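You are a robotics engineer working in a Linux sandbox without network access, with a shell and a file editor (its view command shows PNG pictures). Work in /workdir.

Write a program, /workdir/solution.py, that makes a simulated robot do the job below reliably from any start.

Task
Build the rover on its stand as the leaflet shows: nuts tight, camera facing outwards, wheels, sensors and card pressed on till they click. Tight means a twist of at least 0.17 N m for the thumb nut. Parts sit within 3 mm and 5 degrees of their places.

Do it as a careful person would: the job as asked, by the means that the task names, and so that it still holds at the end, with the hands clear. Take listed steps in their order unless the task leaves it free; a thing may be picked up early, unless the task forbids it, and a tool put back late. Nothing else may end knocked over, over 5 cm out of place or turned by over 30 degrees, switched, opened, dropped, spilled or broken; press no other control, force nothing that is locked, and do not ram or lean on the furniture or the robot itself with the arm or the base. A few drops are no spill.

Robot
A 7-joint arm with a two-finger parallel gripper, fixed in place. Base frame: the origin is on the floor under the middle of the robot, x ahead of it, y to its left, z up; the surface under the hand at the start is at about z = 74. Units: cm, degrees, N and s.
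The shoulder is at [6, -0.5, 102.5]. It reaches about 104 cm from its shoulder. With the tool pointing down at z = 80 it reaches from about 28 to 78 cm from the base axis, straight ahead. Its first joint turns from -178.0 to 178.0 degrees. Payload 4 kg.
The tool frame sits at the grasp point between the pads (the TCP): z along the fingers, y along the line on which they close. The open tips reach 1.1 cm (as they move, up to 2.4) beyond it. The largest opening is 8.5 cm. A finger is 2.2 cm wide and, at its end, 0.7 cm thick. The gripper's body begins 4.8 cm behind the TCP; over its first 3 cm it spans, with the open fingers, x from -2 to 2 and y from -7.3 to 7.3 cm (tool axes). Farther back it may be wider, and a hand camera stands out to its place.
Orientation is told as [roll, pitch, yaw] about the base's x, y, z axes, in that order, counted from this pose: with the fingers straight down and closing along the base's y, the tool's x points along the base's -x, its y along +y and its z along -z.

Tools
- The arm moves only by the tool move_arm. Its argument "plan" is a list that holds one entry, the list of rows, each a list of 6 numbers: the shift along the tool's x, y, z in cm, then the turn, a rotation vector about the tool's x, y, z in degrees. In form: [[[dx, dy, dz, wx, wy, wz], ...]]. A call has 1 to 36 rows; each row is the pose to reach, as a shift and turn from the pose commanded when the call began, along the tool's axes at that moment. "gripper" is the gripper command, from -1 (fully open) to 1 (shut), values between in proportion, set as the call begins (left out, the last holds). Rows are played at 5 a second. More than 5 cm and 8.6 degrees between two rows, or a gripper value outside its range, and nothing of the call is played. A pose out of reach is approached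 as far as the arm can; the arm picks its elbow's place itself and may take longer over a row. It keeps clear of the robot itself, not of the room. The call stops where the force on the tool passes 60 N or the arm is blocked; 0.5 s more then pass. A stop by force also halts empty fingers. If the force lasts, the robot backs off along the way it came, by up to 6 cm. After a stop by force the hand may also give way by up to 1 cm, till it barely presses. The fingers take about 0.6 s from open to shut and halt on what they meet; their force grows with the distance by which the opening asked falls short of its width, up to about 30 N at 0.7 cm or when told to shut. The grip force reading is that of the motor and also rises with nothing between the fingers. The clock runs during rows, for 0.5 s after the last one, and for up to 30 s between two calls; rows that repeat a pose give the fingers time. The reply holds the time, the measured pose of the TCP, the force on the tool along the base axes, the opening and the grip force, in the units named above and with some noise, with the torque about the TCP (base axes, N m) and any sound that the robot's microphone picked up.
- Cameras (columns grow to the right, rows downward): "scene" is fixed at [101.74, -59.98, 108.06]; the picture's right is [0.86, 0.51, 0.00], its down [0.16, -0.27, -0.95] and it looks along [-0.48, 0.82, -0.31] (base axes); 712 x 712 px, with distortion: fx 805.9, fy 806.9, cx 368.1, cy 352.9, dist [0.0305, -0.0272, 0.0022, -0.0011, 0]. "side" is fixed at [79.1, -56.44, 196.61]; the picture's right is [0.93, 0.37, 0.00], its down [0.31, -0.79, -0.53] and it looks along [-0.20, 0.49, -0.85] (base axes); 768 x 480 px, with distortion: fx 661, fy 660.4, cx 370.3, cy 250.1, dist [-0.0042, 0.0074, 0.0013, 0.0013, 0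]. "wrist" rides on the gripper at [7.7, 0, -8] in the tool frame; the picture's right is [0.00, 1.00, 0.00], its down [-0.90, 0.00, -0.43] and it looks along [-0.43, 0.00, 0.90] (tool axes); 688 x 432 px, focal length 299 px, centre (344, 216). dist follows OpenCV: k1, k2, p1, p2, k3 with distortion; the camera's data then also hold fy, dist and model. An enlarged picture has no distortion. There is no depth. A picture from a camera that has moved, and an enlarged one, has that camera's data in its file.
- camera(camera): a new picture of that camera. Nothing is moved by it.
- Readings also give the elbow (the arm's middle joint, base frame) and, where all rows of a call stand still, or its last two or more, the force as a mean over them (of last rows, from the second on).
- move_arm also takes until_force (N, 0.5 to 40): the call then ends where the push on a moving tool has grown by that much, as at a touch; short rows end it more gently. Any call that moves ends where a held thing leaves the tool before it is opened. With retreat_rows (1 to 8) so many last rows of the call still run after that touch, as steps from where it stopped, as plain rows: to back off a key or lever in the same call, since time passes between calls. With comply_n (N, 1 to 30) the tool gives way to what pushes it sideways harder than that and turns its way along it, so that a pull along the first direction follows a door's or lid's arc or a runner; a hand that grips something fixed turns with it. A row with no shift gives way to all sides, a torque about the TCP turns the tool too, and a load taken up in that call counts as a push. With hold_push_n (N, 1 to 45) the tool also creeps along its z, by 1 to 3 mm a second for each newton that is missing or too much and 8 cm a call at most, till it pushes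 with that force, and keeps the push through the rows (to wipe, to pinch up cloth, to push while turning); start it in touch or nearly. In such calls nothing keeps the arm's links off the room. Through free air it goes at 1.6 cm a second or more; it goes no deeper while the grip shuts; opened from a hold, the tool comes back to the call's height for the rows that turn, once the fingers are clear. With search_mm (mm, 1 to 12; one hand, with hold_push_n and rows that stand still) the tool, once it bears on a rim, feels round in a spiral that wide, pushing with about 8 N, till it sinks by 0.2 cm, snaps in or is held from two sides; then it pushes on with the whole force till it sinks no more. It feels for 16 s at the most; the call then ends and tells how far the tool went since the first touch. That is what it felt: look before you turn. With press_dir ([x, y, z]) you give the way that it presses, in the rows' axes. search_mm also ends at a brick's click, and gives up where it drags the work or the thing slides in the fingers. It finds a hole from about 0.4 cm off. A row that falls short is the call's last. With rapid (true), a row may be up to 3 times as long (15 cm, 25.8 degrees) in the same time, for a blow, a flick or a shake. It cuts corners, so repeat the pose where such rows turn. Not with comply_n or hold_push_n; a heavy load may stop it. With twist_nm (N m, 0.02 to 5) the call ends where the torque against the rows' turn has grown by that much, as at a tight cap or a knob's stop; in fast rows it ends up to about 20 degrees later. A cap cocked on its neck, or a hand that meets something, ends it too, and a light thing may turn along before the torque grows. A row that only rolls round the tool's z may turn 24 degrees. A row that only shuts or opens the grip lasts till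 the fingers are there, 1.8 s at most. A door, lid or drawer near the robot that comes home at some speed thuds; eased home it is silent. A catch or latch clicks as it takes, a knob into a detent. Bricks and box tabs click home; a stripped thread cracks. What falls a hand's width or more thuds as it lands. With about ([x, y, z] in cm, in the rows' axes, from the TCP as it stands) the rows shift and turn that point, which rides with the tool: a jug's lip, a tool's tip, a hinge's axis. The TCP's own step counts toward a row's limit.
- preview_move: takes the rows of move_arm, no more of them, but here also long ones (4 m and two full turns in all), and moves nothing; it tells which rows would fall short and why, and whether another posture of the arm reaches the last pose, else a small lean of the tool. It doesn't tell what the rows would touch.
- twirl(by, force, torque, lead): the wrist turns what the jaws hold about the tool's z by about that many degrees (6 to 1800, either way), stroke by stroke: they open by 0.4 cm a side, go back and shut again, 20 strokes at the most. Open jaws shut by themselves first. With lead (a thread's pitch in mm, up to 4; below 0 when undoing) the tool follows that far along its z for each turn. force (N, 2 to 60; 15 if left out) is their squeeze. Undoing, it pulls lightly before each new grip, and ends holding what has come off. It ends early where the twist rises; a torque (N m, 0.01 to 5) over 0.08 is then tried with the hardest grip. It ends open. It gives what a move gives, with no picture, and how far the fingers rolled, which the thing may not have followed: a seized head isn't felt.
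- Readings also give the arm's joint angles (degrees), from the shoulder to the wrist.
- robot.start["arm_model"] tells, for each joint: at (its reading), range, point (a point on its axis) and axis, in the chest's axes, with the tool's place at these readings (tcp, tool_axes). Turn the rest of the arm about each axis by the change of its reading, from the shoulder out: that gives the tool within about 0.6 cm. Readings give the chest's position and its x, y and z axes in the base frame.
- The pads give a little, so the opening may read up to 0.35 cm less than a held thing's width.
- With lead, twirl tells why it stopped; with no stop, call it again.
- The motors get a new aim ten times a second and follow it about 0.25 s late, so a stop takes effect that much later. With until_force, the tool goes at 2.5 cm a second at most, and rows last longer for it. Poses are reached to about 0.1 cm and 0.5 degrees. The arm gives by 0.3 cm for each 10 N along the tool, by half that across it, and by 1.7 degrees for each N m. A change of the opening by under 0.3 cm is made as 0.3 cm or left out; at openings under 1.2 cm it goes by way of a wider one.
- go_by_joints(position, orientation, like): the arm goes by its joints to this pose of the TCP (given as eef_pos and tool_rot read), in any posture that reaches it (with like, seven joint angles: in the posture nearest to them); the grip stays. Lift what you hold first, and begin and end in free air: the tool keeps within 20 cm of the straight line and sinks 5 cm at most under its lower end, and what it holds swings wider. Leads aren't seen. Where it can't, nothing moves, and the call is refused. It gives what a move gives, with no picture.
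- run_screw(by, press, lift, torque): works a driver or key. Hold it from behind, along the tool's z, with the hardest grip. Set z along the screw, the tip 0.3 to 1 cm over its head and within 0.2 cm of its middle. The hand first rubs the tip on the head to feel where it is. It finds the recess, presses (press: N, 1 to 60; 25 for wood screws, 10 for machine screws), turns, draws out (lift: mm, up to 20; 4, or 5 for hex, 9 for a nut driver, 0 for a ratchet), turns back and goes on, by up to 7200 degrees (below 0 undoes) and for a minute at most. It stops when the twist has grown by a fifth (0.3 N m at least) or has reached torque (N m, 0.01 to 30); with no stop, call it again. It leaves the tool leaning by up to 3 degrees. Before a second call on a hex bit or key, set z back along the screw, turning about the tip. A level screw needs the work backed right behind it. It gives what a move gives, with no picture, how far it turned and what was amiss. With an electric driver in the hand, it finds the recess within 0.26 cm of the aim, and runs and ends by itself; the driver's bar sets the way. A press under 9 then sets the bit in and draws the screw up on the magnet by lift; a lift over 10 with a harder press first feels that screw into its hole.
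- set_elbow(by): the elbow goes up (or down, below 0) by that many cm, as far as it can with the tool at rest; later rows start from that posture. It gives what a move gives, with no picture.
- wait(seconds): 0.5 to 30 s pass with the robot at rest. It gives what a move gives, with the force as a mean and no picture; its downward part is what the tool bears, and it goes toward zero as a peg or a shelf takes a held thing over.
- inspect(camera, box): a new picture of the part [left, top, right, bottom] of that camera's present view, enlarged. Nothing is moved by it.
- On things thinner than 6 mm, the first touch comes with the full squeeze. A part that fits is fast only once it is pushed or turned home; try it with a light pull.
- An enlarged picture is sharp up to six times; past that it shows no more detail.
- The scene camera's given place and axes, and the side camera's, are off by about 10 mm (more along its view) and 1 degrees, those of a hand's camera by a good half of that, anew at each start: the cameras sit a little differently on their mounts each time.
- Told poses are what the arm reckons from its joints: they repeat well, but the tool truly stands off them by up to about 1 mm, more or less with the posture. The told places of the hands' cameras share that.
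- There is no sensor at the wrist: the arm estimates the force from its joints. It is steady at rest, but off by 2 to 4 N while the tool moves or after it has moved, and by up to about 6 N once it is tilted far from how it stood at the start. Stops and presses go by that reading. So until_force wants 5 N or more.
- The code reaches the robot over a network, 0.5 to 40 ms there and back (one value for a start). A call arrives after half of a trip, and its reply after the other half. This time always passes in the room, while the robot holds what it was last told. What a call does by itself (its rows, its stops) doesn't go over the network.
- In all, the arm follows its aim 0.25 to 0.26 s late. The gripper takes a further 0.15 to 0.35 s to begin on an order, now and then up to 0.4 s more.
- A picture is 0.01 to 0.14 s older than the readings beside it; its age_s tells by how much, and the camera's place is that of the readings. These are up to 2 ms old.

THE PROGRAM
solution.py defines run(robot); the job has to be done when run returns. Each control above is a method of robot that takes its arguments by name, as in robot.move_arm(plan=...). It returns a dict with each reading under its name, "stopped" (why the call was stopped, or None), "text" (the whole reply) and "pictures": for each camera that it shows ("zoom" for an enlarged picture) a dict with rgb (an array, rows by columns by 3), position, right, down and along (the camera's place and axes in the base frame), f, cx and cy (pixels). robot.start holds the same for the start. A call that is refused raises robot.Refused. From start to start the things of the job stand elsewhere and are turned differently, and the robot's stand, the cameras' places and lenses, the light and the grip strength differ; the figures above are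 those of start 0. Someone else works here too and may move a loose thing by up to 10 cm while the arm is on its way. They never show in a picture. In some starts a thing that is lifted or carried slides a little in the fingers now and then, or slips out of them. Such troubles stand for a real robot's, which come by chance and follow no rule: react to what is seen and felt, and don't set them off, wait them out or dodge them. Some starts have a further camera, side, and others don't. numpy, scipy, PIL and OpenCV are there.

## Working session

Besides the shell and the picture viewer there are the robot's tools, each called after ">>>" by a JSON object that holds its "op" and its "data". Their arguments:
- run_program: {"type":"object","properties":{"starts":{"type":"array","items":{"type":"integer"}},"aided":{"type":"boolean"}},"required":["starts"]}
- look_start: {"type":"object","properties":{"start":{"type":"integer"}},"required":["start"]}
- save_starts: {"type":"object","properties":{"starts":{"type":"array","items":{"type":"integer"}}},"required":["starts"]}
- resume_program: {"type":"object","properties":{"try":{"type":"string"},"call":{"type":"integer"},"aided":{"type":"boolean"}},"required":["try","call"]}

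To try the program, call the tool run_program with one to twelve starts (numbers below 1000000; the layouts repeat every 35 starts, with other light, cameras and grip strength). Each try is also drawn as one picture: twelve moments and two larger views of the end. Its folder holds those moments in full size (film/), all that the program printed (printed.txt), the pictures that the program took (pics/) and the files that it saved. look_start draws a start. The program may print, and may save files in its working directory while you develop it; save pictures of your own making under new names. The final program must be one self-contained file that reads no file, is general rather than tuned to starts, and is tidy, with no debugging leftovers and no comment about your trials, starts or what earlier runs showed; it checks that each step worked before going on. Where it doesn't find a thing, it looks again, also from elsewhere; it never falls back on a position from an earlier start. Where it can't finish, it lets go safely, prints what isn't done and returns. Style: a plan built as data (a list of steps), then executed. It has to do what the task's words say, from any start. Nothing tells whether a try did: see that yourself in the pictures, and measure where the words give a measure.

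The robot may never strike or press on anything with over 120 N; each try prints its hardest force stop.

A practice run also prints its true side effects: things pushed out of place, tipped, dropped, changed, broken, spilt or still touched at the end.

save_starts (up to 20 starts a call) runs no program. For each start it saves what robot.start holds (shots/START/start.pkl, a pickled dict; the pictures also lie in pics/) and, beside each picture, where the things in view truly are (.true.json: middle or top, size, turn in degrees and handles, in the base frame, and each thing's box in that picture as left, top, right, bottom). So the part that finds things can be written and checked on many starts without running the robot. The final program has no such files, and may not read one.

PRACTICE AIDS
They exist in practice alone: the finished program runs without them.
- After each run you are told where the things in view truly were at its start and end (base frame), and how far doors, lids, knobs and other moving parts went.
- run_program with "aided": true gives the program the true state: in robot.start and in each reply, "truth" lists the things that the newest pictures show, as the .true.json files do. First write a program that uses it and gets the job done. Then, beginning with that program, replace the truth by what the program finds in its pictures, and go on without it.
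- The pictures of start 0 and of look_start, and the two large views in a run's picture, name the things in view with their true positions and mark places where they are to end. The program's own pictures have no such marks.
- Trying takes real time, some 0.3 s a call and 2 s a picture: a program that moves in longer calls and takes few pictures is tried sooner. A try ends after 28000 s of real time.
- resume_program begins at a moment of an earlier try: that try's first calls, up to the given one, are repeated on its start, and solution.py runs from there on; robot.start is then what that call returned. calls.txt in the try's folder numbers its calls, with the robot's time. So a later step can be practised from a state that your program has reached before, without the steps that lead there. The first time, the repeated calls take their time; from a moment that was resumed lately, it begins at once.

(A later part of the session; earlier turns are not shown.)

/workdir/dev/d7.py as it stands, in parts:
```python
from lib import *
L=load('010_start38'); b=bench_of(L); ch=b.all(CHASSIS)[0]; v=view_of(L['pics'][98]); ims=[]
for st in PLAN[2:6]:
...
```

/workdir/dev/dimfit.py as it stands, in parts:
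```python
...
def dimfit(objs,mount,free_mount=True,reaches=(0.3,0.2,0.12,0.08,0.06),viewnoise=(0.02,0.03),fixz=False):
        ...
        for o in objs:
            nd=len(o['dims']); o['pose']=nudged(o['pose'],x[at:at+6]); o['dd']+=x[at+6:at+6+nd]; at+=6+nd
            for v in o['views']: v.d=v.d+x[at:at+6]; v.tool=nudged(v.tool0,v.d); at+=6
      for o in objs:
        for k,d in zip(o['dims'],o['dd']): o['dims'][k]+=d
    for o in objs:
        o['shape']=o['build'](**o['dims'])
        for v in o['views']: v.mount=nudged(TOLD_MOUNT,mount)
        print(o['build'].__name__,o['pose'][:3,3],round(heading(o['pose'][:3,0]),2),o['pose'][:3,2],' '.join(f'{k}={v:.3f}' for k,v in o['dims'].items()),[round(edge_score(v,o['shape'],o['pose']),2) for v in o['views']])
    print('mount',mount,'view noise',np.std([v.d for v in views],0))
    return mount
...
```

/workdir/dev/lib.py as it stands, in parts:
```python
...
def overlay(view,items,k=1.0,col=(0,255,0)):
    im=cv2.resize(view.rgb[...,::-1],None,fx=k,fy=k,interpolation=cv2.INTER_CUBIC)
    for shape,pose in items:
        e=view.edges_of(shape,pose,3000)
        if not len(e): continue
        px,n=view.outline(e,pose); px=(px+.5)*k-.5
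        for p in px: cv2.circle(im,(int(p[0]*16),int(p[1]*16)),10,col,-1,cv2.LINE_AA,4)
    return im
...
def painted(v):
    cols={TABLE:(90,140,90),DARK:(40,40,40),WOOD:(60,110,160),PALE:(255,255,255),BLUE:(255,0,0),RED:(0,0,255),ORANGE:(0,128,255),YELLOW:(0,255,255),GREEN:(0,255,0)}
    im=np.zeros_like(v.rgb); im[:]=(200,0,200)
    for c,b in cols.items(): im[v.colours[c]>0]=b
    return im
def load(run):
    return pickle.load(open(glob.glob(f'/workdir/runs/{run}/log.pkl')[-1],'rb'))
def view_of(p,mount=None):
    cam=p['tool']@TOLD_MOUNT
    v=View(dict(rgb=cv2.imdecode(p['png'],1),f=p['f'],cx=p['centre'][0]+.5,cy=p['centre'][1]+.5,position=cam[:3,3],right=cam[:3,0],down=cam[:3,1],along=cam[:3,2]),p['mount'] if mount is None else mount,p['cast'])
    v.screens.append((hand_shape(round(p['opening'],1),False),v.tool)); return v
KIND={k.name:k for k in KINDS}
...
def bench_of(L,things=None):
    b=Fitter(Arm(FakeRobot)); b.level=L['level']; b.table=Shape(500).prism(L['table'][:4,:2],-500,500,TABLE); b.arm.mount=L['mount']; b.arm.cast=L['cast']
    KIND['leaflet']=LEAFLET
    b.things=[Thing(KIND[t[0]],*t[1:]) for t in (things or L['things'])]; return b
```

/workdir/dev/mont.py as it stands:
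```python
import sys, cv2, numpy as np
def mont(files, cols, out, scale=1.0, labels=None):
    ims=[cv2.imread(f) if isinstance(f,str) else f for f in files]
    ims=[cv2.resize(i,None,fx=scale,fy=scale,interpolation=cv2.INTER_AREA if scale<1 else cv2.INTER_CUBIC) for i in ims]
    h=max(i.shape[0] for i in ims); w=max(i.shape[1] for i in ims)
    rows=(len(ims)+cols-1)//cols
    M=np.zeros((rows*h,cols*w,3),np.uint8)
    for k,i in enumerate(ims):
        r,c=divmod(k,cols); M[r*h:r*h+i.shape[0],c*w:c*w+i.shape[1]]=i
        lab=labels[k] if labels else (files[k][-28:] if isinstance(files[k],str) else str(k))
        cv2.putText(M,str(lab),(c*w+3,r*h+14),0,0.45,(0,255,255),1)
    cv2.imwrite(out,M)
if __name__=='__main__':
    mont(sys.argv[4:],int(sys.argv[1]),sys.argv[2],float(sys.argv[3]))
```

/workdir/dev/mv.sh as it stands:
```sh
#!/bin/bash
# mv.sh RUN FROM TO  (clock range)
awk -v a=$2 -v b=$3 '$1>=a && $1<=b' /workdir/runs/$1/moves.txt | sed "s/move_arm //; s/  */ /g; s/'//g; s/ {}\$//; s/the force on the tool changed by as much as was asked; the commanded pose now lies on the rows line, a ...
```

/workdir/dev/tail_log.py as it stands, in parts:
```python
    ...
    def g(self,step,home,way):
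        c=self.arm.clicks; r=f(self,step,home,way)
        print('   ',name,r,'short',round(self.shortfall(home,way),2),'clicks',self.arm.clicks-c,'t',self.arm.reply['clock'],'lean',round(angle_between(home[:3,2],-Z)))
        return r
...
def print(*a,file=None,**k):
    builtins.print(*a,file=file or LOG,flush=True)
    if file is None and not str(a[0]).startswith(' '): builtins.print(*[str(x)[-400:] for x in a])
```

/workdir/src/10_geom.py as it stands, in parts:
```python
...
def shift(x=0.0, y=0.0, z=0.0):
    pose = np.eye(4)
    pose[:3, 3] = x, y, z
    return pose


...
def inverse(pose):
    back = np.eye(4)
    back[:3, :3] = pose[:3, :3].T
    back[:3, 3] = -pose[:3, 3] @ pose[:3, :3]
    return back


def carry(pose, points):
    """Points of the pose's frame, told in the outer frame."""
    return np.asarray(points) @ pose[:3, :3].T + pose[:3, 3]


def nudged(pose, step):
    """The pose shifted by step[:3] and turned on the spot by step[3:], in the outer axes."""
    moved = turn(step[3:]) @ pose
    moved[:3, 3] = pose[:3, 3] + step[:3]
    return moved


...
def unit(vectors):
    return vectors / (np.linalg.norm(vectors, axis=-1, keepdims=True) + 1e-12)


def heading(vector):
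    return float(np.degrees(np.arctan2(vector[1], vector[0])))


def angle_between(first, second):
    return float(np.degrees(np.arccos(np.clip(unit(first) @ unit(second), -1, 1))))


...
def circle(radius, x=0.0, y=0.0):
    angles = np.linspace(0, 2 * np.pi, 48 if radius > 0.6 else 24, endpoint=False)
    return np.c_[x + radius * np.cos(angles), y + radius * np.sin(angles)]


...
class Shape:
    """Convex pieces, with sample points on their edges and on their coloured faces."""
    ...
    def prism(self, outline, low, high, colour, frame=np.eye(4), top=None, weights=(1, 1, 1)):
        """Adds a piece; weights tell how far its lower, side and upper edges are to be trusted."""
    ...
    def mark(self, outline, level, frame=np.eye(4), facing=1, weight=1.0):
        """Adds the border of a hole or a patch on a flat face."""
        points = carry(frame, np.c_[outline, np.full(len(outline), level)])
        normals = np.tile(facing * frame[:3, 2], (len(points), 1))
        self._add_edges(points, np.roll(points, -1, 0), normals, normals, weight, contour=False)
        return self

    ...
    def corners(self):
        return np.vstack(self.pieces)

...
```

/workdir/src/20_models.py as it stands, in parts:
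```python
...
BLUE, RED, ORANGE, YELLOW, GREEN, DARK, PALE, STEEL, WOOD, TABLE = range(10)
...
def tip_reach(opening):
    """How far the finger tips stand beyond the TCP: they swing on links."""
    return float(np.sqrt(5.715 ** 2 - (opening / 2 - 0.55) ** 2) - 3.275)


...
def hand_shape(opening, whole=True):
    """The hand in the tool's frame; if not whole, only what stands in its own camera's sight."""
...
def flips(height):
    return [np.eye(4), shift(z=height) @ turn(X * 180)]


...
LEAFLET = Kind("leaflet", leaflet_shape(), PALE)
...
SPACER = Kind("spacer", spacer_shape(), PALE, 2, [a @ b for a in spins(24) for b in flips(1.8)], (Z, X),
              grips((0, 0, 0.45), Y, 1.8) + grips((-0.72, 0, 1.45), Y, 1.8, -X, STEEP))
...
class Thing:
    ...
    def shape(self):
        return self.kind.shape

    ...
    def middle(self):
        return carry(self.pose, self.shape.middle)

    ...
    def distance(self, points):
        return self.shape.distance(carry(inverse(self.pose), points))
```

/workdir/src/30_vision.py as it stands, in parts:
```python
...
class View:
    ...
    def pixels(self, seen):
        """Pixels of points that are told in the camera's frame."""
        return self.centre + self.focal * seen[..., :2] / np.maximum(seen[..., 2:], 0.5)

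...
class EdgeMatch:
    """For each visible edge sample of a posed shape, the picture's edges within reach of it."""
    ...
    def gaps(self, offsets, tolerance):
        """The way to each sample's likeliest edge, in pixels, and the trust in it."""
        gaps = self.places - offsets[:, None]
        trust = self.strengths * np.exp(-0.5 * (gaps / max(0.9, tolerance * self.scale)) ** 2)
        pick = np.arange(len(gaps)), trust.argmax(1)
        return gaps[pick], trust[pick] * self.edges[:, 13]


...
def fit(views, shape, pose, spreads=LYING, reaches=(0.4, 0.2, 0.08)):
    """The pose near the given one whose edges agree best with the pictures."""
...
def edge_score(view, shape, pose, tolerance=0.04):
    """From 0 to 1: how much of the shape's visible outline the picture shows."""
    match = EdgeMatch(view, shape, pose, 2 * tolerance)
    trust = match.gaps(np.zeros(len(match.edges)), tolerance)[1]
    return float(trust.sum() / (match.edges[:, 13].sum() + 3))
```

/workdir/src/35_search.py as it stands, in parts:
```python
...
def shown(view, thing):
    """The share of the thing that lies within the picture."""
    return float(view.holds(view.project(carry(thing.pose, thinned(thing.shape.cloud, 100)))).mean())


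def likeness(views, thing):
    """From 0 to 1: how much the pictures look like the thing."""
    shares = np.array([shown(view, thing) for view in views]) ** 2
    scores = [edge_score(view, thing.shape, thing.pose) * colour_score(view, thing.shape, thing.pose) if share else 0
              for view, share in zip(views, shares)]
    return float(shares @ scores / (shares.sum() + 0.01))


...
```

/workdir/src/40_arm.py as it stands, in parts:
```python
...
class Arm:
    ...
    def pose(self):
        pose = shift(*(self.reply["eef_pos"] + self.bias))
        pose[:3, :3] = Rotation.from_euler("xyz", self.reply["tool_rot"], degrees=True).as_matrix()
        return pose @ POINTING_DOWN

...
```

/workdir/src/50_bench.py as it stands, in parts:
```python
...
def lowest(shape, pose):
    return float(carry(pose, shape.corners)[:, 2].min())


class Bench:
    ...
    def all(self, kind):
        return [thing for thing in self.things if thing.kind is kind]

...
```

```bash
cd /workdir; for s in 35 36 37 39 40 41; do echo $s $(stat -c %y runs/021_start$s/solution.py | cut -c12-19) $(ls -tr --time-style=full-iso -l runs/021_start$s/fit*.jpg | sed -n '1p;$p' | awk '{print substr($7,1,8)}') $(stat -c %y runs/021_start$s/film.png | cut -c12-19); done; grep -v "review" runs/021_start41/log.txt | grep -E "==|lay|press|screw|verify" | cut -c1-110
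```

```text
35 13:24:48 13:27:29 13:38:42 00:00:00
36 13:25:24 13:27:47 13:34:30 00:00:00
37 13:24:49 13:27:58 13:32:06 00:00:00
39 13:24:49 13:27:12 14:09:53 00:00:00
40 13:25:26 13:28:06 13:34:01 00:00:00
41 13:24:50 13:27:32 14:22:27 00:00:00
 == 0 chassis on the stand's pins 51.9
    lay True short 0.05 clicks 0 t 102.8 lean 0
  [9] verify chassis p19 0.54 [-0.   -0.03  0.   -0.    0.   -0.32]
 == 1 battery in its bay 108.3
    lay True short 0.07 clicks 0 t 131.3 lean 0
  [18] verify battery p25 0.69 [-0.01  0.02  0.03 -1.81  1.11 -0.05]
 == 2 motor in its pocket 135.3
    lay True short 0.06 clicks 0 t 156.8 lean 12
  [26] verify motor p31 0.54 [-0.04  0.09  0.   -0.    0.   -0.38]
 == 3 motor in its pocket 160.9
    lay False short 1.2 clicks 0 t 188.2 lean 15
    lay False short 1.14 clicks 0 t 199.5 lean 15
    lay True short 0.11 clicks 0 t 210.0 lean 15
  [41] verify motor p41 0.55 [ 0.1   0.01  0.   -0.    0.   -0.24]
 == 4 motor in its pocket 214.4
    lay True short -0.03 clicks 0 t 238.3 lean 15
  [48] verify motor p47 0.55 [0.01 0.01 0.   0.   0.   0.13]
 == 5 motor in its pocket 242.2
    lay False short 1.3 clicks 0 t 274.3 lean 15
    lay True short 0.1 clicks 0 t 286.5 lean 15
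  [59] verify motor p55 0.51 [ 0.07 -0.02  0.   -0.    0.   -0.4 ]
 == 6 clamp over its post 290.8
    lay True short 0.04 clicks 0 t 323.0 lean 1
  [72] verify clamp p61 0.76 [ 0.02  0.06  0.    0.    0.   -0.19]
 == 7 clamp over its post 326.9
    lay True short 0.04 clicks 0 t 376.1 lean 0
  [85] verify clamp p71 0.77 [-0.01  0.02  0.    0.    0.    0.25]
 == 8 spacer over its post 380.2
    lay True short -0.02 clicks 0 t 409.9 lean 0
  [91] verify spacer p77 0.41 [ 0.09  0.07  0.15  0.01  0.11 -0.  ]
 == 9 spacer over its post 413.9
    lay True short -0.06 clicks 0 t 439.4 lean 0
  [97] verify spacer p83 0.34 [ 0.07  0.01  0.    0.   -0.    0.  ]
 == 10 deck over the posts 443.1
    lay True short 0.07 clicks 0 t 465.8 lean 0
  [104] verify deck p89 0.63 [-0.01  0.05  0.   -0.    0.    0.31]
 == 11 thumb nut tight on its post 470.1
    screw True short -0.02 clicks 0 t 748.0 lean 0
  [110] verify thumb nut p95 0.70 [ 0.07 -0.08 -0.    0.   -0.    0.  ]
 == 12 thumb nut tight on its post 750.4
    screw True short -0.0 clicks 0 t 1217.4 lean 0
  [126] verify thumb nut p105 0.66 [-0.01  0.02  0.    0.   -0.    0.  ]
 == 13 camera in its socket, facing outwards 1219.8
    press True short 0.04 clicks 1 t 1253.5 lean 0
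  [134] verify camera p111 0.53 [-0.07  0.07  0.   -0.    0.    1.64]
 == 14 card in its slot 1257.6
    press True short -0.03 clicks 1 t 1290.5 lean 60
  [143] verify card p117 0.42 [ 0.04  0.02 -0.    0.    0.    0.62]
 == 15 lidar in its socket 1295.6
    press True short -0.25 clicks 1 t 1327.0 lean 0
  [150] verify lidar p123 0.56 [ 0.01 -0.06  0.01 -2.7  -2.55 -0.  ]
 == 16 wheel on its shaft 1331.3
    press True short -0.01 clicks 1 t 1360.8 lean 45
  [157] verify wheel p129 0.61 [-0.06  0.07  0.   -0.   -0.   -0.09]
 == 17 wheel on its shaft 1365.5
    press True short -0.03 clicks 1 t 1400.1 lean 45
  [163] verify wheel p135 0.59 [ 0.04 -0.03  0.    0.    0.    0.22]
 == 18 wheel on its shaft 1404.8
    press True short -0.13 clicks 1 t 1443.7 lean 45
  [171] verify wheel p141 0.61 [-0.04  0.11  0.   -0.   -0.   -0.12]
 == 19 wheel on its shaft 1448.5
    press True short -0.09 clicks 1 t 1486.6 lean 45
  [178] verify wheel p147 0.60 [ 0.11  0.02  0.    0.    0.   -0.17]
```

```bash
cd /workdir; for n in 009 018 026 041 048 059 072 085 091 097 104 110 126 134 143 150 157 163 171 178; do echo -n "$n $(stat -c %y runs/021_start41/fit$n.jpg | cut -c12-19)  "; done; echo; for s in 35 36 37 39 40; do echo "--- $s"; grep -E "lay False|press|screw|^[a-zA-Z]" runs/021_start$s/log.txt | cut -c1-110 | uniq; done
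```

```text
009 13:28:13  018 13:28:52  026 13:29:23  041 13:30:34  048 13:31:06  059 13:32:06  072 13:32:52  085 13:34:04  091 13:34:52  097 13:35:37  104 13:36:19  110 13:52:26  126 14:12:29  134 14:13:39  143 14:15:23  150 14:16:39  157 14:17:56  163 14:19:23  171 14:20:56  178 14:22:27  
--- 35
motor in its pocket: the fingers did not close on the motor
    lay False short 1.27 clicks 0 t 199.1 lean 15
    lay False short 1.27 clicks 0 t 208.4 lean 15
    lay False short 1.25 clicks 0 t 216.9 lean 15
    lay False short 2.64 clicks 0 t 378.1 lean 0
    lay False short 2.66 clicks 0 t 387.2 lean 0
    lay False short 2.75 clicks 0 t 396.1 lean 0
    lay False short 2.69 clicks 0 t 401.5 lean 0
spacer over its post: the spacer does not go home
thumb nut tight on its post: the thumb nut can't be gripped where it lies
FAILED it failed again and again
--- 36
    lay False short 1.16 clicks 0 t 224.9 lean 15
spacer over its post: the fingers met something on their way to the spacer
spacer over its post: the fingers did not close on the spacer
spacer over its post: the spacer can't be gripped where it lies
FAILED it failed again and again
--- 37
    lay False short 1.29 clicks 0 t 270.9 lean 15
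clamp over its post: the clamp can't be gripped where it lies
FAILED it failed again and again
--- 39
    lay False short 1.34 clicks 0 t 125.5 lean 30
motor in its pocket: the fingers did not close on the motor
spacer over its post: the spacer is not where it was
    screw True short -0.06 clicks 0 t 765.6 lean 0
    screw True short -0.04 clicks 0 t 1068.8 lean 0
camera in its socket, facing outwards: the fingers met something on their way to the camera
FAILED it failed again and again
--- 40
    lay False short 1.31 clicks 0 t 213.9 lean 15
spacer over its post: the spacer can't be gripped where it lies
FAILED it failed again and again
```

```bash
cd /workdir; sed -n '/== 3 motor/,/== 4 motor/p;/== 5 motor/,/== 6 /p;/== 7 clamp/,/== 8 /p' runs/021_start41/log.txt | cut -c1-110; echo; sed -n '/== 8 /,$p' runs/021_start36/log.txt | cut -c1-110 | head -30; echo;  sed -n '/== 13 /,$p' runs/021_start39/log.txt | cut -c1-110 | head -12
```

```text
 == 3 motor in its pocket 160.9
  [33] take motor p33 0.63 [-0.   -0.    0.    0.   -0.   -0.03]
  [34] pick motor p34 0.57 [-0.    0.    0.    0.   -0.    0.01]
  [35] check_grasp motor p35 0.57 [-0.07  0.01 -0.   -0.    0.01 -0.18]
  [36] line_up chassis p36 0.46 [0.01 0.01 0.03 0.   0.   0.02]
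    lay False short 1.2 clicks 0 t 188.2 lean 15
  [37] check_grasp motor p37 0.57 [-0.    0.   -0.   -0.    0.01 -0.05]
  [38] line_up chassis p38 0.49 [-0.01  0.04  0.02  0.    0.    0.01]
    lay False short 1.14 clicks 0 t 199.5 lean 15
  [39] check_grasp motor p39 0.65 [ 0.14 -0.   -0.19  0.51  0.38  0.56]
  [40] line_up chassis p40 0.48 [-0.01  0.02  0.02  0.    0.    0.02]
    lay True short 0.11 clicks 0 t 210.0 lean 15
  [41] verify motor p41 0.55 [ 0.1   0.01  0.   -0.    0.   -0.24]
 == 4 motor in its pocket 214.4
 == 5 motor in its pocket 242.2
  [53] take motor p49 0.61 [-0.   -0.    0.    0.   -0.    0.29]
  [54] pick motor p50 0.57 [ 0.    0.    0.    0.   -0.    0.01]
  [55] check_grasp motor p51 0.56 [0.05 0.02 0.   0.01 0.02 0.02]
  [56] line_up chassis p52 0.51 [ 0.03 -0.    0.02  0.    0.   -0.01]
    lay False short 1.3 clicks 0 t 274.3 lean 15
  [57] check_grasp motor p53 0.58 [-0.    0.    0.    0.01  0.02 -0.07]
  [58] line_up chassis p54 0.51 [ 0.04 -0.02  0.03  0.    0.   -0.09]
    lay True short 0.1 clicks 0 t 286.5 lean 15
  [59] verify motor p55 0.51 [ 0.07 -0.02  0.   -0.    0.   -0.4 ]
 == 6 clamp over its post 290.8
 == 7 clamp over its post 326.9
  [75] take clamp p63 0.82 [-0.03 -0.01  0.   -0.   -0.    0.08]
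  [76] pick clamp p64 0.41 [-0. -0.  0.  0. -0. -0.]
clamp over its post: the fingers did not close on the clamp
  [77] review clamp p65 0.00 [ 0.2  -0.06  0.   -0.    0.    0.73]
  [81] take clamp p67 0.81 [-0.03 -0.01  0.    0.    0.    0.1 ]
  [82] pick clamp p68 0.80 [ 0.   -0.03  0.    0.    0.   -0.03]
  [83] check_grasp clamp p69 0.64 [ 0.01  0.01  0.    0.   -0.    0.12]
  [84] line_up chassis p70 0.60 [-0.   -0.    0.03 -0.   -0.    0.04]
    lay True short 0.04 clicks 0 t 376.1 lean 0
  [85] verify clamp p71 0.77 [-0.01  0.02  0.    0.    0.    0.25]
 == 8 spacer over its post 380.2

 == 8 spacer over its post 344.9
  [67] review spacer p66 0.14 [ 0.04 -0.26  0.    0.    0.    0.  ]
  [69] take spacer p68 0.37 [ 0.06 -0.04  0.   -0.    0.   -0.67]
  [70] pick spacer p69 0.29 [ 0.01 -0.01 -0.   -0.    0.    0.11]
spacer over its post: the fingers met something on their way to the spacer
  [71] review spacer p70 0.08 [ -0.05   0.25   0.    -0.    -0.   -13.49]
  [73] review spacer p71 0.11 [ 0.01  0.05  0.    0.   -0.   -0.  ]
  [76] review spacer p72 0.12 [ 0.14 -0.13  0.    0.   -0.   -0.  ]
  [80] take spacer p74 0.36 [ 0.07 -0.05  0.   -0.    0.    0.84]
  [81] pick spacer p75 0.28 [-0.02  0.02 -0.   -0.    0.   -0.01]
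spacer over its post: the fingers did not close on the spacer
  [84] review spacer p76 0.04 [-0.1  -0.22  0.   -0.   -0.   -1.38]
  [92] take spacer p79 0.32 [-0.17  0.16  0.    0.    0.   -0.82]
spacer over its post: the spacer can't be gripped where it lies
  [93] take spacer p81 0.31 [ 0.01 -0.01  0.    0.    0.    0.  ]
spacer over its post: the spacer can't be gripped where it lies
  [94] take spacer p83 0.31 [-0.   -0.    0.    0.    0.   -0.03]
spacer over its post: the spacer can't be gripped where it lies
FAILED it failed again and again

 == 13 camera in its socket, facing outwards 1071.2
  [142] take camera p107 0.72 [ 0.02  0.01 -0.   -0.   -0.   -3.42]
  [143] pick camera p108 0.70 [ 0.01  0.   -0.   -0.    0.    0.14]
camera in its socket, facing outwards: the fingers met something on their way to the camera
  [146] take camera p110 0.73 [ 0.03  0.01 -0.   -0.   -0.   -2.7 ]
  [147] pick camera p111 0.69 [ 0.02 -0.    0.   -0.    0.    0.  ]
camera in its socket, facing outwards: the fingers met something on their way to the camera
  [150] take camera p113 0.73 [ 0.03  0.03 -0.   -0.   -0.   -3.79]
  [151] pick camera p114 0.71 [ 0.01  0.   -0.   -0.    0.    0.08]
camera in its socket, facing outwards: the fingers met something on their way to the camera
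  [154] take camera p116 0.71 [ 0.04  0.02 -0.   -0.   -0.   -3.62]
  [155] pick camera p117 0.71 [-0.    0.   -0.   -0.   -0.    0.03]
```

```bash
cd /workdir; sed -n '/== 8 /,/== 10 /p' runs/021_start35/log.txt | cut -c1-100; python - <<'EOF'
import sys; sys.path.insert(0,'/workdir/dev')
from mont import mont
import re
ids=[int(m) for m in re.findall(r'\[(\d+)\] \w+ spacer',open('/workdir/runs/021_start35/log.txt').read())]
f=[('36',i) for i in (69,70,92)]+[('35',i) for i in ids[:4]]+[('39',142),('39',143)]
mont([f'/workdir/runs/021_start{s}/fit{i:03d}.jpg' for s,i in f],3,'/tmp/a.png',.75,labels=[f'{s}:{i}' for s,i in f])
EOF
```

```text
 == 8 spacer over its post 358.0
  [86] take spacer p73 0.79 [ 0.02 -0.01  0.   -0.   -0.   -0.  ]
  [87] pick spacer p74 0.60 [ 0.    0.01  0.   -0.   -0.   -0.  ]
  [88] check_grasp spacer p75 0.26 [-0.16  0.01 -0.   -0.    0.02  0.  ]
  [89] line_up chassis p76 0.53 [0.02 0.03 0.01 0.   0.   0.04]
    lay False short 2.64 clicks 0 t 378.1 lean 0
  [90] check_grasp spacer p77 0.27 [-0.    0.   -0.   -0.    0.02  0.  ]
  [91] line_up chassis p78 0.52 [ 0.05  0.02  0.01 -0.    0.    0.01]
    lay False short 2.66 clicks 0 t 387.2 lean 0
  [92] check_grasp spacer p79 0.27 [-0.   -0.   -0.   -0.    0.02  0.  ]
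  [93] line_up chassis p80 0.51 [ 0.05  0.03  0.01 -0.    0.    0.01]
    lay False short 2.75 clicks 0 t 396.1 lean 0
  [94] check_grasp spacer p81 0.26 [ 0.    0.   -0.   -0.    0.02  0.  ]
  [95] line_up chassis p82 0.51 [ 0.03  0.03  0.01 -0.    0.    0.04]
    lay False short 2.69 clicks 0 t 401.5 lean 0
spacer over its post: the spacer does not go home
  [96] check_grasp spacer p83 0.27 [ 0.   -0.   -0.   -0.    0.02 -0.  ]
  [99] take spacer p85 0.79 [ 0.05  0.    0.13  0.07  0.07 -0.  ]
  [100] pick spacer p86 0.57 [ 0.02  0.01  0.   -0.16 -0.14  0.  ]
  [101] check_grasp spacer p87 0.31 [-0.02 -0.   -0.   -0.01 -0.   -0.  ]
  [102] line_up chassis p88 0.58 [ 0.07  0.01  0.01 -0.    0.    0.03]
    lay True short 0.02 clicks 0 t 432.8 lean 0
  [103] verify spacer p89 0.39 [ 0.05  0.02  0.   -0.04 -0.02  0.  ]
 == 9 spacer over its post 436.5
  [107] take spacer p91 0.77 [ 0.02 -0.02  0.   -0.    0.    0.  ]
  [108] pick spacer p92 0.63 [-0.  0.  0. -0. -0.  0.]
  [109] check_grasp spacer p93 0.38 [ 0.05  0.    0.   -0.   -0.01 -0.  ]
  [110] line_up chassis p94 0.45 [ 0.01  0.03  0.01 -0.    0.    0.02]
    lay True short 0.01 clicks 0 t 463.6 lean 0
  [111] verify spacer p95 0.37 [ 0.06  0.07  0.17 -0.15  0.45  0.  ]
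 == 10 deck over the posts 468.1
```

View /tmp/a.png

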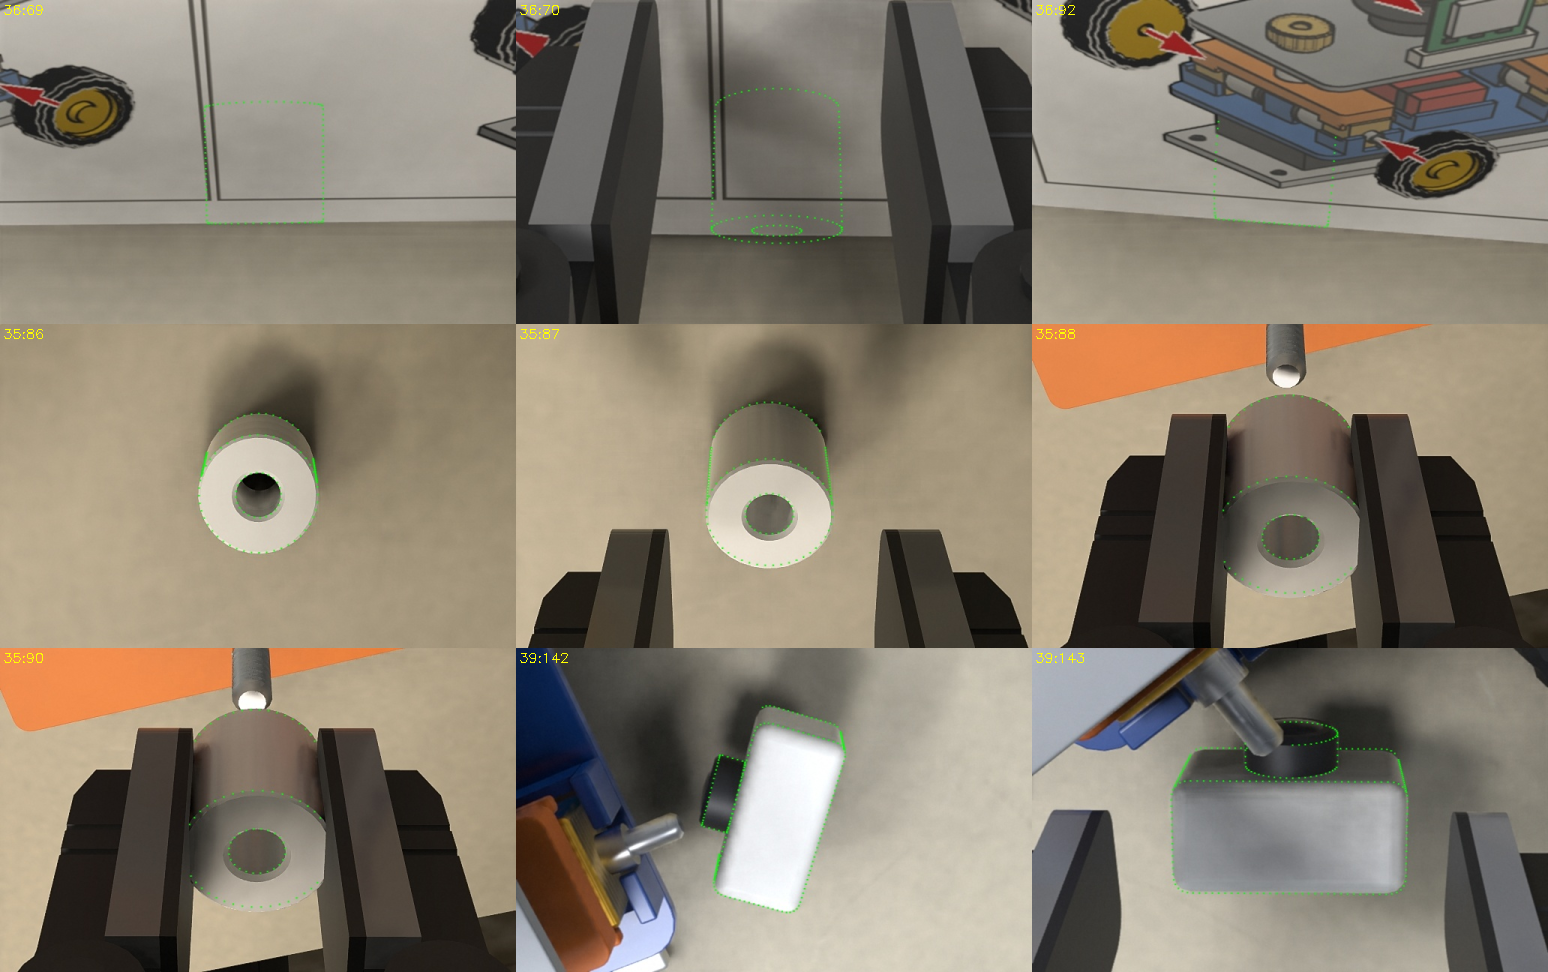

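```bash
cd /workdir/dev; cat > t1.py <<'EOF'
from lib import *
ims=[]
for s in (35,36,37,39,40,41):
    L=load(f'021_start{s}'); b=bench_of(L)
    i=max(i for i in range(3) if L['pics'][i]['tool'][2,3]>115)
    v=view_of(L['pics'][i]); print(s,i,[(t.middle.round(1),round(heading(t.pose[:3,0])),round(likeness([v],t),2)) for t in b.all(LEAFLET)])
    ims.append(overlay(v,[(t.shape,t.pose) for t in b.all(LEAFLET)]))
    if s==36: ims.append(painted(v))
mont(ims,3,'/tmp/a.png',.75)
EOF
python t1.py; head -1 ../runs/021_start36/log.txt; bash mv.sh 021_start39 1071 1100 | cut -c1-200
```

```text
35 0 [(array([68.9, 47.5, 87.7]), 48, 0.46)]
36 2 [(array([72.2, 53.4, 87.7]), 46, 0.47)]
37 1 [(array([80. , 51. , 87.8]), 42, 0.44)]
39 0 [(array([82.5, 48.2, 87.7]), 43, 0.45)]
40 1 [(array([64.3, 54.9, 87.8]), 48, 0.48)]
41 0 [(array([67.1, 48.8, 87.7]), 45, 0.47)]
  [-0.32   0.01   0.044 -0.008 -0.773 -0.198] 73.974 lea0.47 sta0.74 cha0.52 dec0.68 cla0.66 cla0.63 bat0.63 whe0.49 whe0.48 whe0.48 whe0.47 woo0.69 car0.65 mot0.43 mot0.40 mot0.40 mot0.37 lid0.53 thu0.63 thu0.59 cam0.63 spa0.76 spa0.22
1071.2 verify {plan: 2} err [ 0. 0. 0.02 0.1 -0.02 -0. ] F [0.4, -0.2, 1.4] w 3.72 0.2
1073.7 travel {plan: 9} err [ 0.06 -0. -0.02 0.17 -0.15 0.08] F [0.9, 0.5, 0.0] w 3.72 0.0
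1075.6 grip {plan: 3, gripper: -1.0} err [ 0.06 0.01 -0.04 0.04 -0.09 0.18] F [0.8, 0.4, -0.1] w 8.52 0.0
1078.9 travel {plan: 12} err [ 0.06 -0. -0.02 0.08 0.2 0.3 ] F [0.8, 0.7, 0.7] w 8.52 0.0
1080.2 travel {plan: 4} err [-0.03 -0.01 0.01 0.07 0.3 0.23] F [1.1, 0.1, 1.1] w 8.52 0.1
1081.9 grip {plan: 3, gripper: -0.04} err [-0.02 -0.01 0.03 0.08 0.2 0.2 ] F [1.1, 0.1, 1.1] w 4.44 0.0
1082.8 pick {plan: 1} err [ 0.02 0.03 -0. 0.07 0.3 0.09] F [-2.0, -0.3, 0.5] w 4.44 0.1
1084.5 pick {plan: 7, until_force: 6} err [0.01 0.01 1.21 0.07 0.3 0.09] F [0.6, -1.3, 1.3] w 4.44 0.3 {stopped: "stopped in row 6: FORCE"}
1085.8 travel {plan: 3} err [-0.01 -0.04 0.06 0.01 -0.1 -0.13] F [0.7, -1.0, -0.1] w 4.44 0.1
1088.7 travel {plan: 12} err [-0.04 -0.05 0.03 -0.04 -0.45 -0.08] F [0.3, -0.9, -0.1] w 4.44 0.1
1090.4 grip {plan: 3, gripper: -1.0} err [-0.03 -0.04 0.04 -0.04 -0.45 -0.08] F [0.3, -1.0, -0.3] w 8.48 0.1
1093.6 travel {plan: 12} err [ 0.03 -0.03 0.06 0.1 0.01 -0.08] F [-1.0, -1.1, 0.4] w 8.48 0.1
1095.0 travel {plan: 4} err [-0. -0.02 -0.02 0. 0. -0.08] F [-0.3, -0.6, 0.8] w 8.48 0.1
1096.7 grip {plan: 3, gripper: -0.04} err [ 0.01 -0.01 0. 0. 0. -0.08] F [-0.2, -0.6, 0.8] w 4.44 0.0
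1097.6 pick {plan: 1} err [ 0.03 -0.02 -0.02 0. 0. -0.08] F [0.0, -0.5, 1.5] w 4.44 0.0
1099.3 pick {plan: 7, until_force: 6} err [ 0.08 -0.06 1.24 0.09 0.11 -0.05] F [-0.6, -1.4, 2.1] w 4.44 0.2 {stopped: "stopped in row 6: FORCE"}
```

View /tmp/a.png

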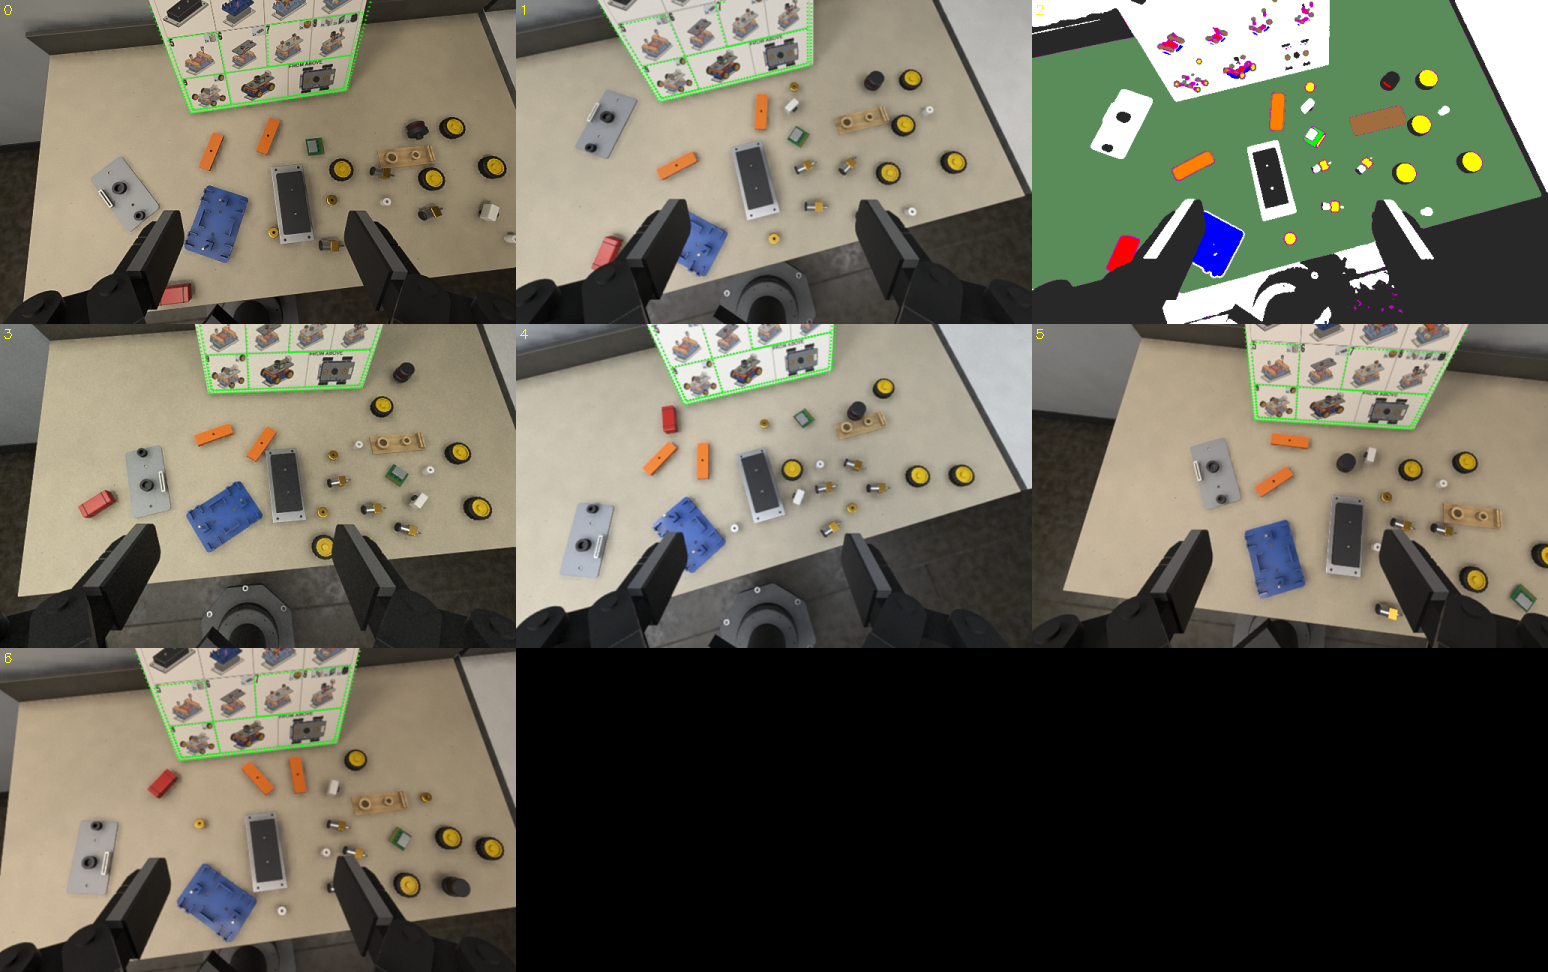

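```bash
cd /workdir/dev; cat > t1.py <<'EOF'
from lib import *
L=load('021_start36'); b=bench_of(L); t=Thing(SPACER,shift(58.5,-5.8,b.level)); ims=[]
print(b.table.corners[:4,:2],b.table.distance(t.middle[None]*(1,1,0)))
for i in range(8,17):
    v=view_of(L['pics'][i])
    if shown(v,t)>0:
        t2=Thing(SPACER,fit([v],t.shape,t.pose)); print(i,shown(v,t),likeness([v],t2)); ims.append(overlay(v,[(t2.shape,t2.pose)]))
L=load('021_start39'); f=L['fits'][143]; b=bench_of(L,f['things']); tool=L['pics'][108]['tool']; print(tool, f['after'][:3,3])
z0=b.level+1.55+tip_reach(3.6)
for dz in (0,.6,1.2,1.8,2.4):
    T=shift(z=z0+dz-tool[2,3])@tool
    for th in b.things:
        P=carry(inverse(T),th.cloud); d=hand_shape(4.4).distance(P)
        if d.min()<0.8: print(dz,th.kind.name,d.min().round(2),P[d.argmin()])
mont(ims,2,'/tmp/a.png',.8)
EOF
python t1.py
```

```text
[[ -7.939  56.022]
 [ 78.257 -29.946]
 [128.242  20.171]
 [ 42.046 106.139]] [-3.145]
11 1.0 0.6016778361410371
[[-0.111  0.993 -0.034 54.801]
 [ 0.959  0.116  0.258 19.204]
 [ 0.26  -0.004 -0.966 80.944]
 [ 0.     0.     0.     1.   ]] [54.785 19.513 73.941]
0 chassis 0.36 [ 1.46  -2.706  1.302]
0.6 chassis 0.2 [ 1.304 -2.703  1.881]
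1.2 chassis 0.15 [ 1.252 -2.702  2.074]
1.8 chassis 0.45 [ 1.553 -1.999  2.376]
2.4 chassis 0.43 [ 1.53  -1.999  2.461]
```

View /tmp/a.png

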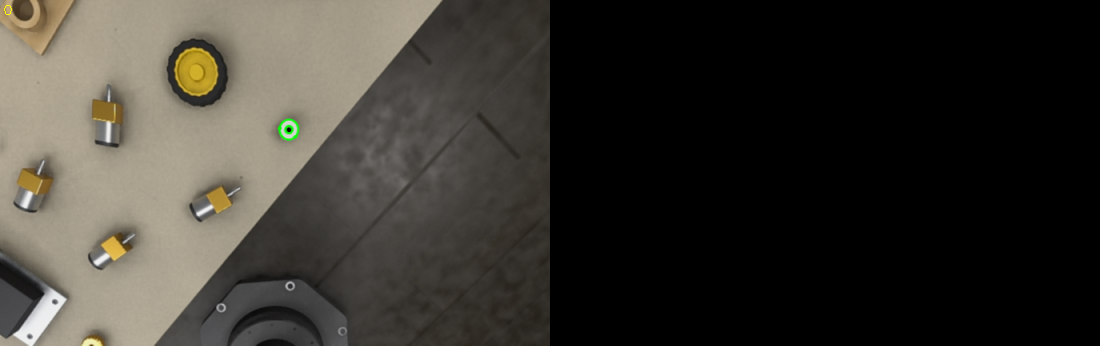

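```bash
cd /workdir/dev; cat > df2.py <<'EOF'
from lib import *
def gather(name,runs,most=24):
    objs=[]
    for r in runs:
        L=load(r)
        for f in L['fits']:
            if f['kind']!=name or f['score']<0.3 and f['who']!='check_grasp' or f['who'] not in('pick','check_grasp','verify'): continue
            if name=='spacer' and r=='021_start36': continue
            vs=[view_of(L['pics'][i]) for i in f['pics']]; pose=f['after'].copy()
            if f['who']=='check_grasp':
                for v in vs: v.tool=np.eye(4); v.screens=[(v.screens[0][0],np.eye(4))]
                sp=(.3,.1,.1,.3,1,1)
            else:
                for v in vs: v.screens+=[(KIND[n].shape,q) for n,q in f['things'] if n in KIND and shown(v,Thing(KIND[n],q))]
                sp=(1,1,.04,.1,.1,5)
                if abs(pose[2,2])>0.98:
                    up=np.sign(pose[2,2])*pose[:3,2]; pose=nudged(pose,np.r_[0,0,0,unit(np.cross(up,Z))*angle_between(up,Z)])
                    pose[2,3]+=(L['level']-lowest(KIND[name].shape,pose)+KIND[name].shape.corners[:,2].min()) if f['who']=='pick' else f['before'][2,3]-pose[2,3]
                else: sp=(1,1,.3,3,3,5)
            objs.append(dict(views=vs,pose=pose,sp=np.array(sp),d=np.zeros(6),who=f['who'],run=r))
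    return [objs[i] for i in np.unique(np.linspace(0,len(objs)-1,most).astype(int))]
def refit(build,dims,objs,reaches=(.2,.12,.08,.05,.05)):
    for reach in reaches:
        sh=build(**dims); dP=[]
        for k in dims:
            s2=build(**{**dims,k:dims[k]+1e-6}); dP.append((s2.edges[:,:3]-sh.edges[:,:3])/1e-6 if len(s2.edges)==len(sh.edges) else 0*sh.edges[:,:3])
        dP=np.array(dP); sh.edges=np.c_[sh.edges,np.arange(len(sh.edges))]; nd=len(dims); dd=np.zeros(nd)
        for o in objs: o['m']=[EdgeMatch(v,sh,nudged(o['pose'],o['d']),reach) for v in o['views']]
        for tol in (.6,.4,.3):
            n=nd+6*len(objs); H=np.zeros((n,n)); g=np.zeros(n); H[range(nd),range(nd)]+=(3e5 if reach>.15 else 300)
            for j,o in enumerate(objs):
                io=np.arange(nd+6*j,nd+6*j+6); H[io,io]+=1/o['sp']**2*30; g[io]-=o['d']/o['sp']**2*30
                for v,m in zip(o['views'],o['m']):
                    if m.edges.shape[1]<15 or len(m.edges)<2: continue
                    D=dP[:,m.edges[:,14].astype(int)]; C=inverse(v.camera)
                    def f(x): return ((v.pixels(carry(C@nudged(o['pose'],o['d']+x[nd:]),m.edges[:,:3]+np.tensordot(dd+x[:nd],D,1)))-m.origins)*m.across).sum(1)
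                    b=f(np.zeros(nd+6)); J=np.stack([(f(e*1e-4)-b)/1e-4 for e in np.eye(nd+6)],1)
                    gp,w=m.gaps(b,reach*tol); w=w*.1; ii=np.r_[np.arange(nd),io]; H[np.ix_(ii,ii)]+=(J.T*w)@J; g[ii]+=(J.T*w)@gp
            x=np.linalg.solve(H,g); dd+=x[:nd]
            for j,o in enumerate(objs): o['d']=o['d']+x[nd+6*j:nd+6*j+6]
        for k,d in zip(dims,dd): dims[k]+=d
    sh=build(**dims); print(' '.join(f'{k}={v:.3f}' for k,v in dims.items()))
    for who in ('pick','check_grasp','verify'):
        print(who,[(round(edge_score(o['views'][-1],sh,nudged(o['pose'],o['d'])),2),round(float(o['d'][2]),2)) for o in objs if o['who']==who])
    return sh
def showfit(sh,objs,n=12):
    sel=[objs[i] for i in np.unique(np.linspace(0,len(objs)-1,n).astype(int))]
    mont([overlay(o['views'][-1],[(sh,nudged(o['pose'],o['d']))])[:,110:578] for o in sel],4,'/tmp/a.png',.85)
RUNS=['010_start38','020_start38']+[f'021_start{s}' for s in (35,36,37,39,40,41)]
EOF
cat > t1.py <<'EOF'
from df2 import *
def spacer(r,lo,hi,top,rt,rc,rh,zh):
    s=Shape(0.08).prism(circle(r),lo,hi,PALE)
    for f in flips(1.8): s.mark(circle(rt),top,f).mark(circle(rc),top,f).mark(circle(rh),max(zh,hi-.02),f)
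    return s
o=gather('spacer',RUNS)
for x in o:
    if x['pose'][2,2]*(-1 if x['who']=='check_grasp' else 1)<0: x['pose']=x['pose']@flips(1.8)[1]
sh=refit(spacer,dict(r=.9,lo=.05,hi=1.75,top=1.8,rt=.85,rc=.41,rh=.35,zh=1.75),o); showfit(sh,o)
EOF
time python t1.py
```

```text
r=0.909 lo=0.038 hi=1.772 top=1.834 rt=0.878 rc=0.397 rh=0.337 zh=1.758
pick [(0.76, 0.0), (0.84, -0.0), (0.83, -0.01), (0.85, -0.0), (0.75, 0.0), (0.78, 0.0), (0.77, 0.0)]
check_grasp [(0.72, -0.01), (0.68, -0.01), (0.65, 0.01), (0.7, 0.01), (0.71, -0.02), (0.71, -0.02), (0.7, -0.02), (0.78, 0.0), (0.71, 0.01), (0.77, 0.01), (0.75, 0.01)]
verify [(0.78, 0.0), (0.85, -0.0), (0.82, 0.0), (0.83, 0.0), (0.84, 0.0), (0.81, 0.0)]
real	0m4.560s
user	0m3.977s
sys	0m0.630s
```

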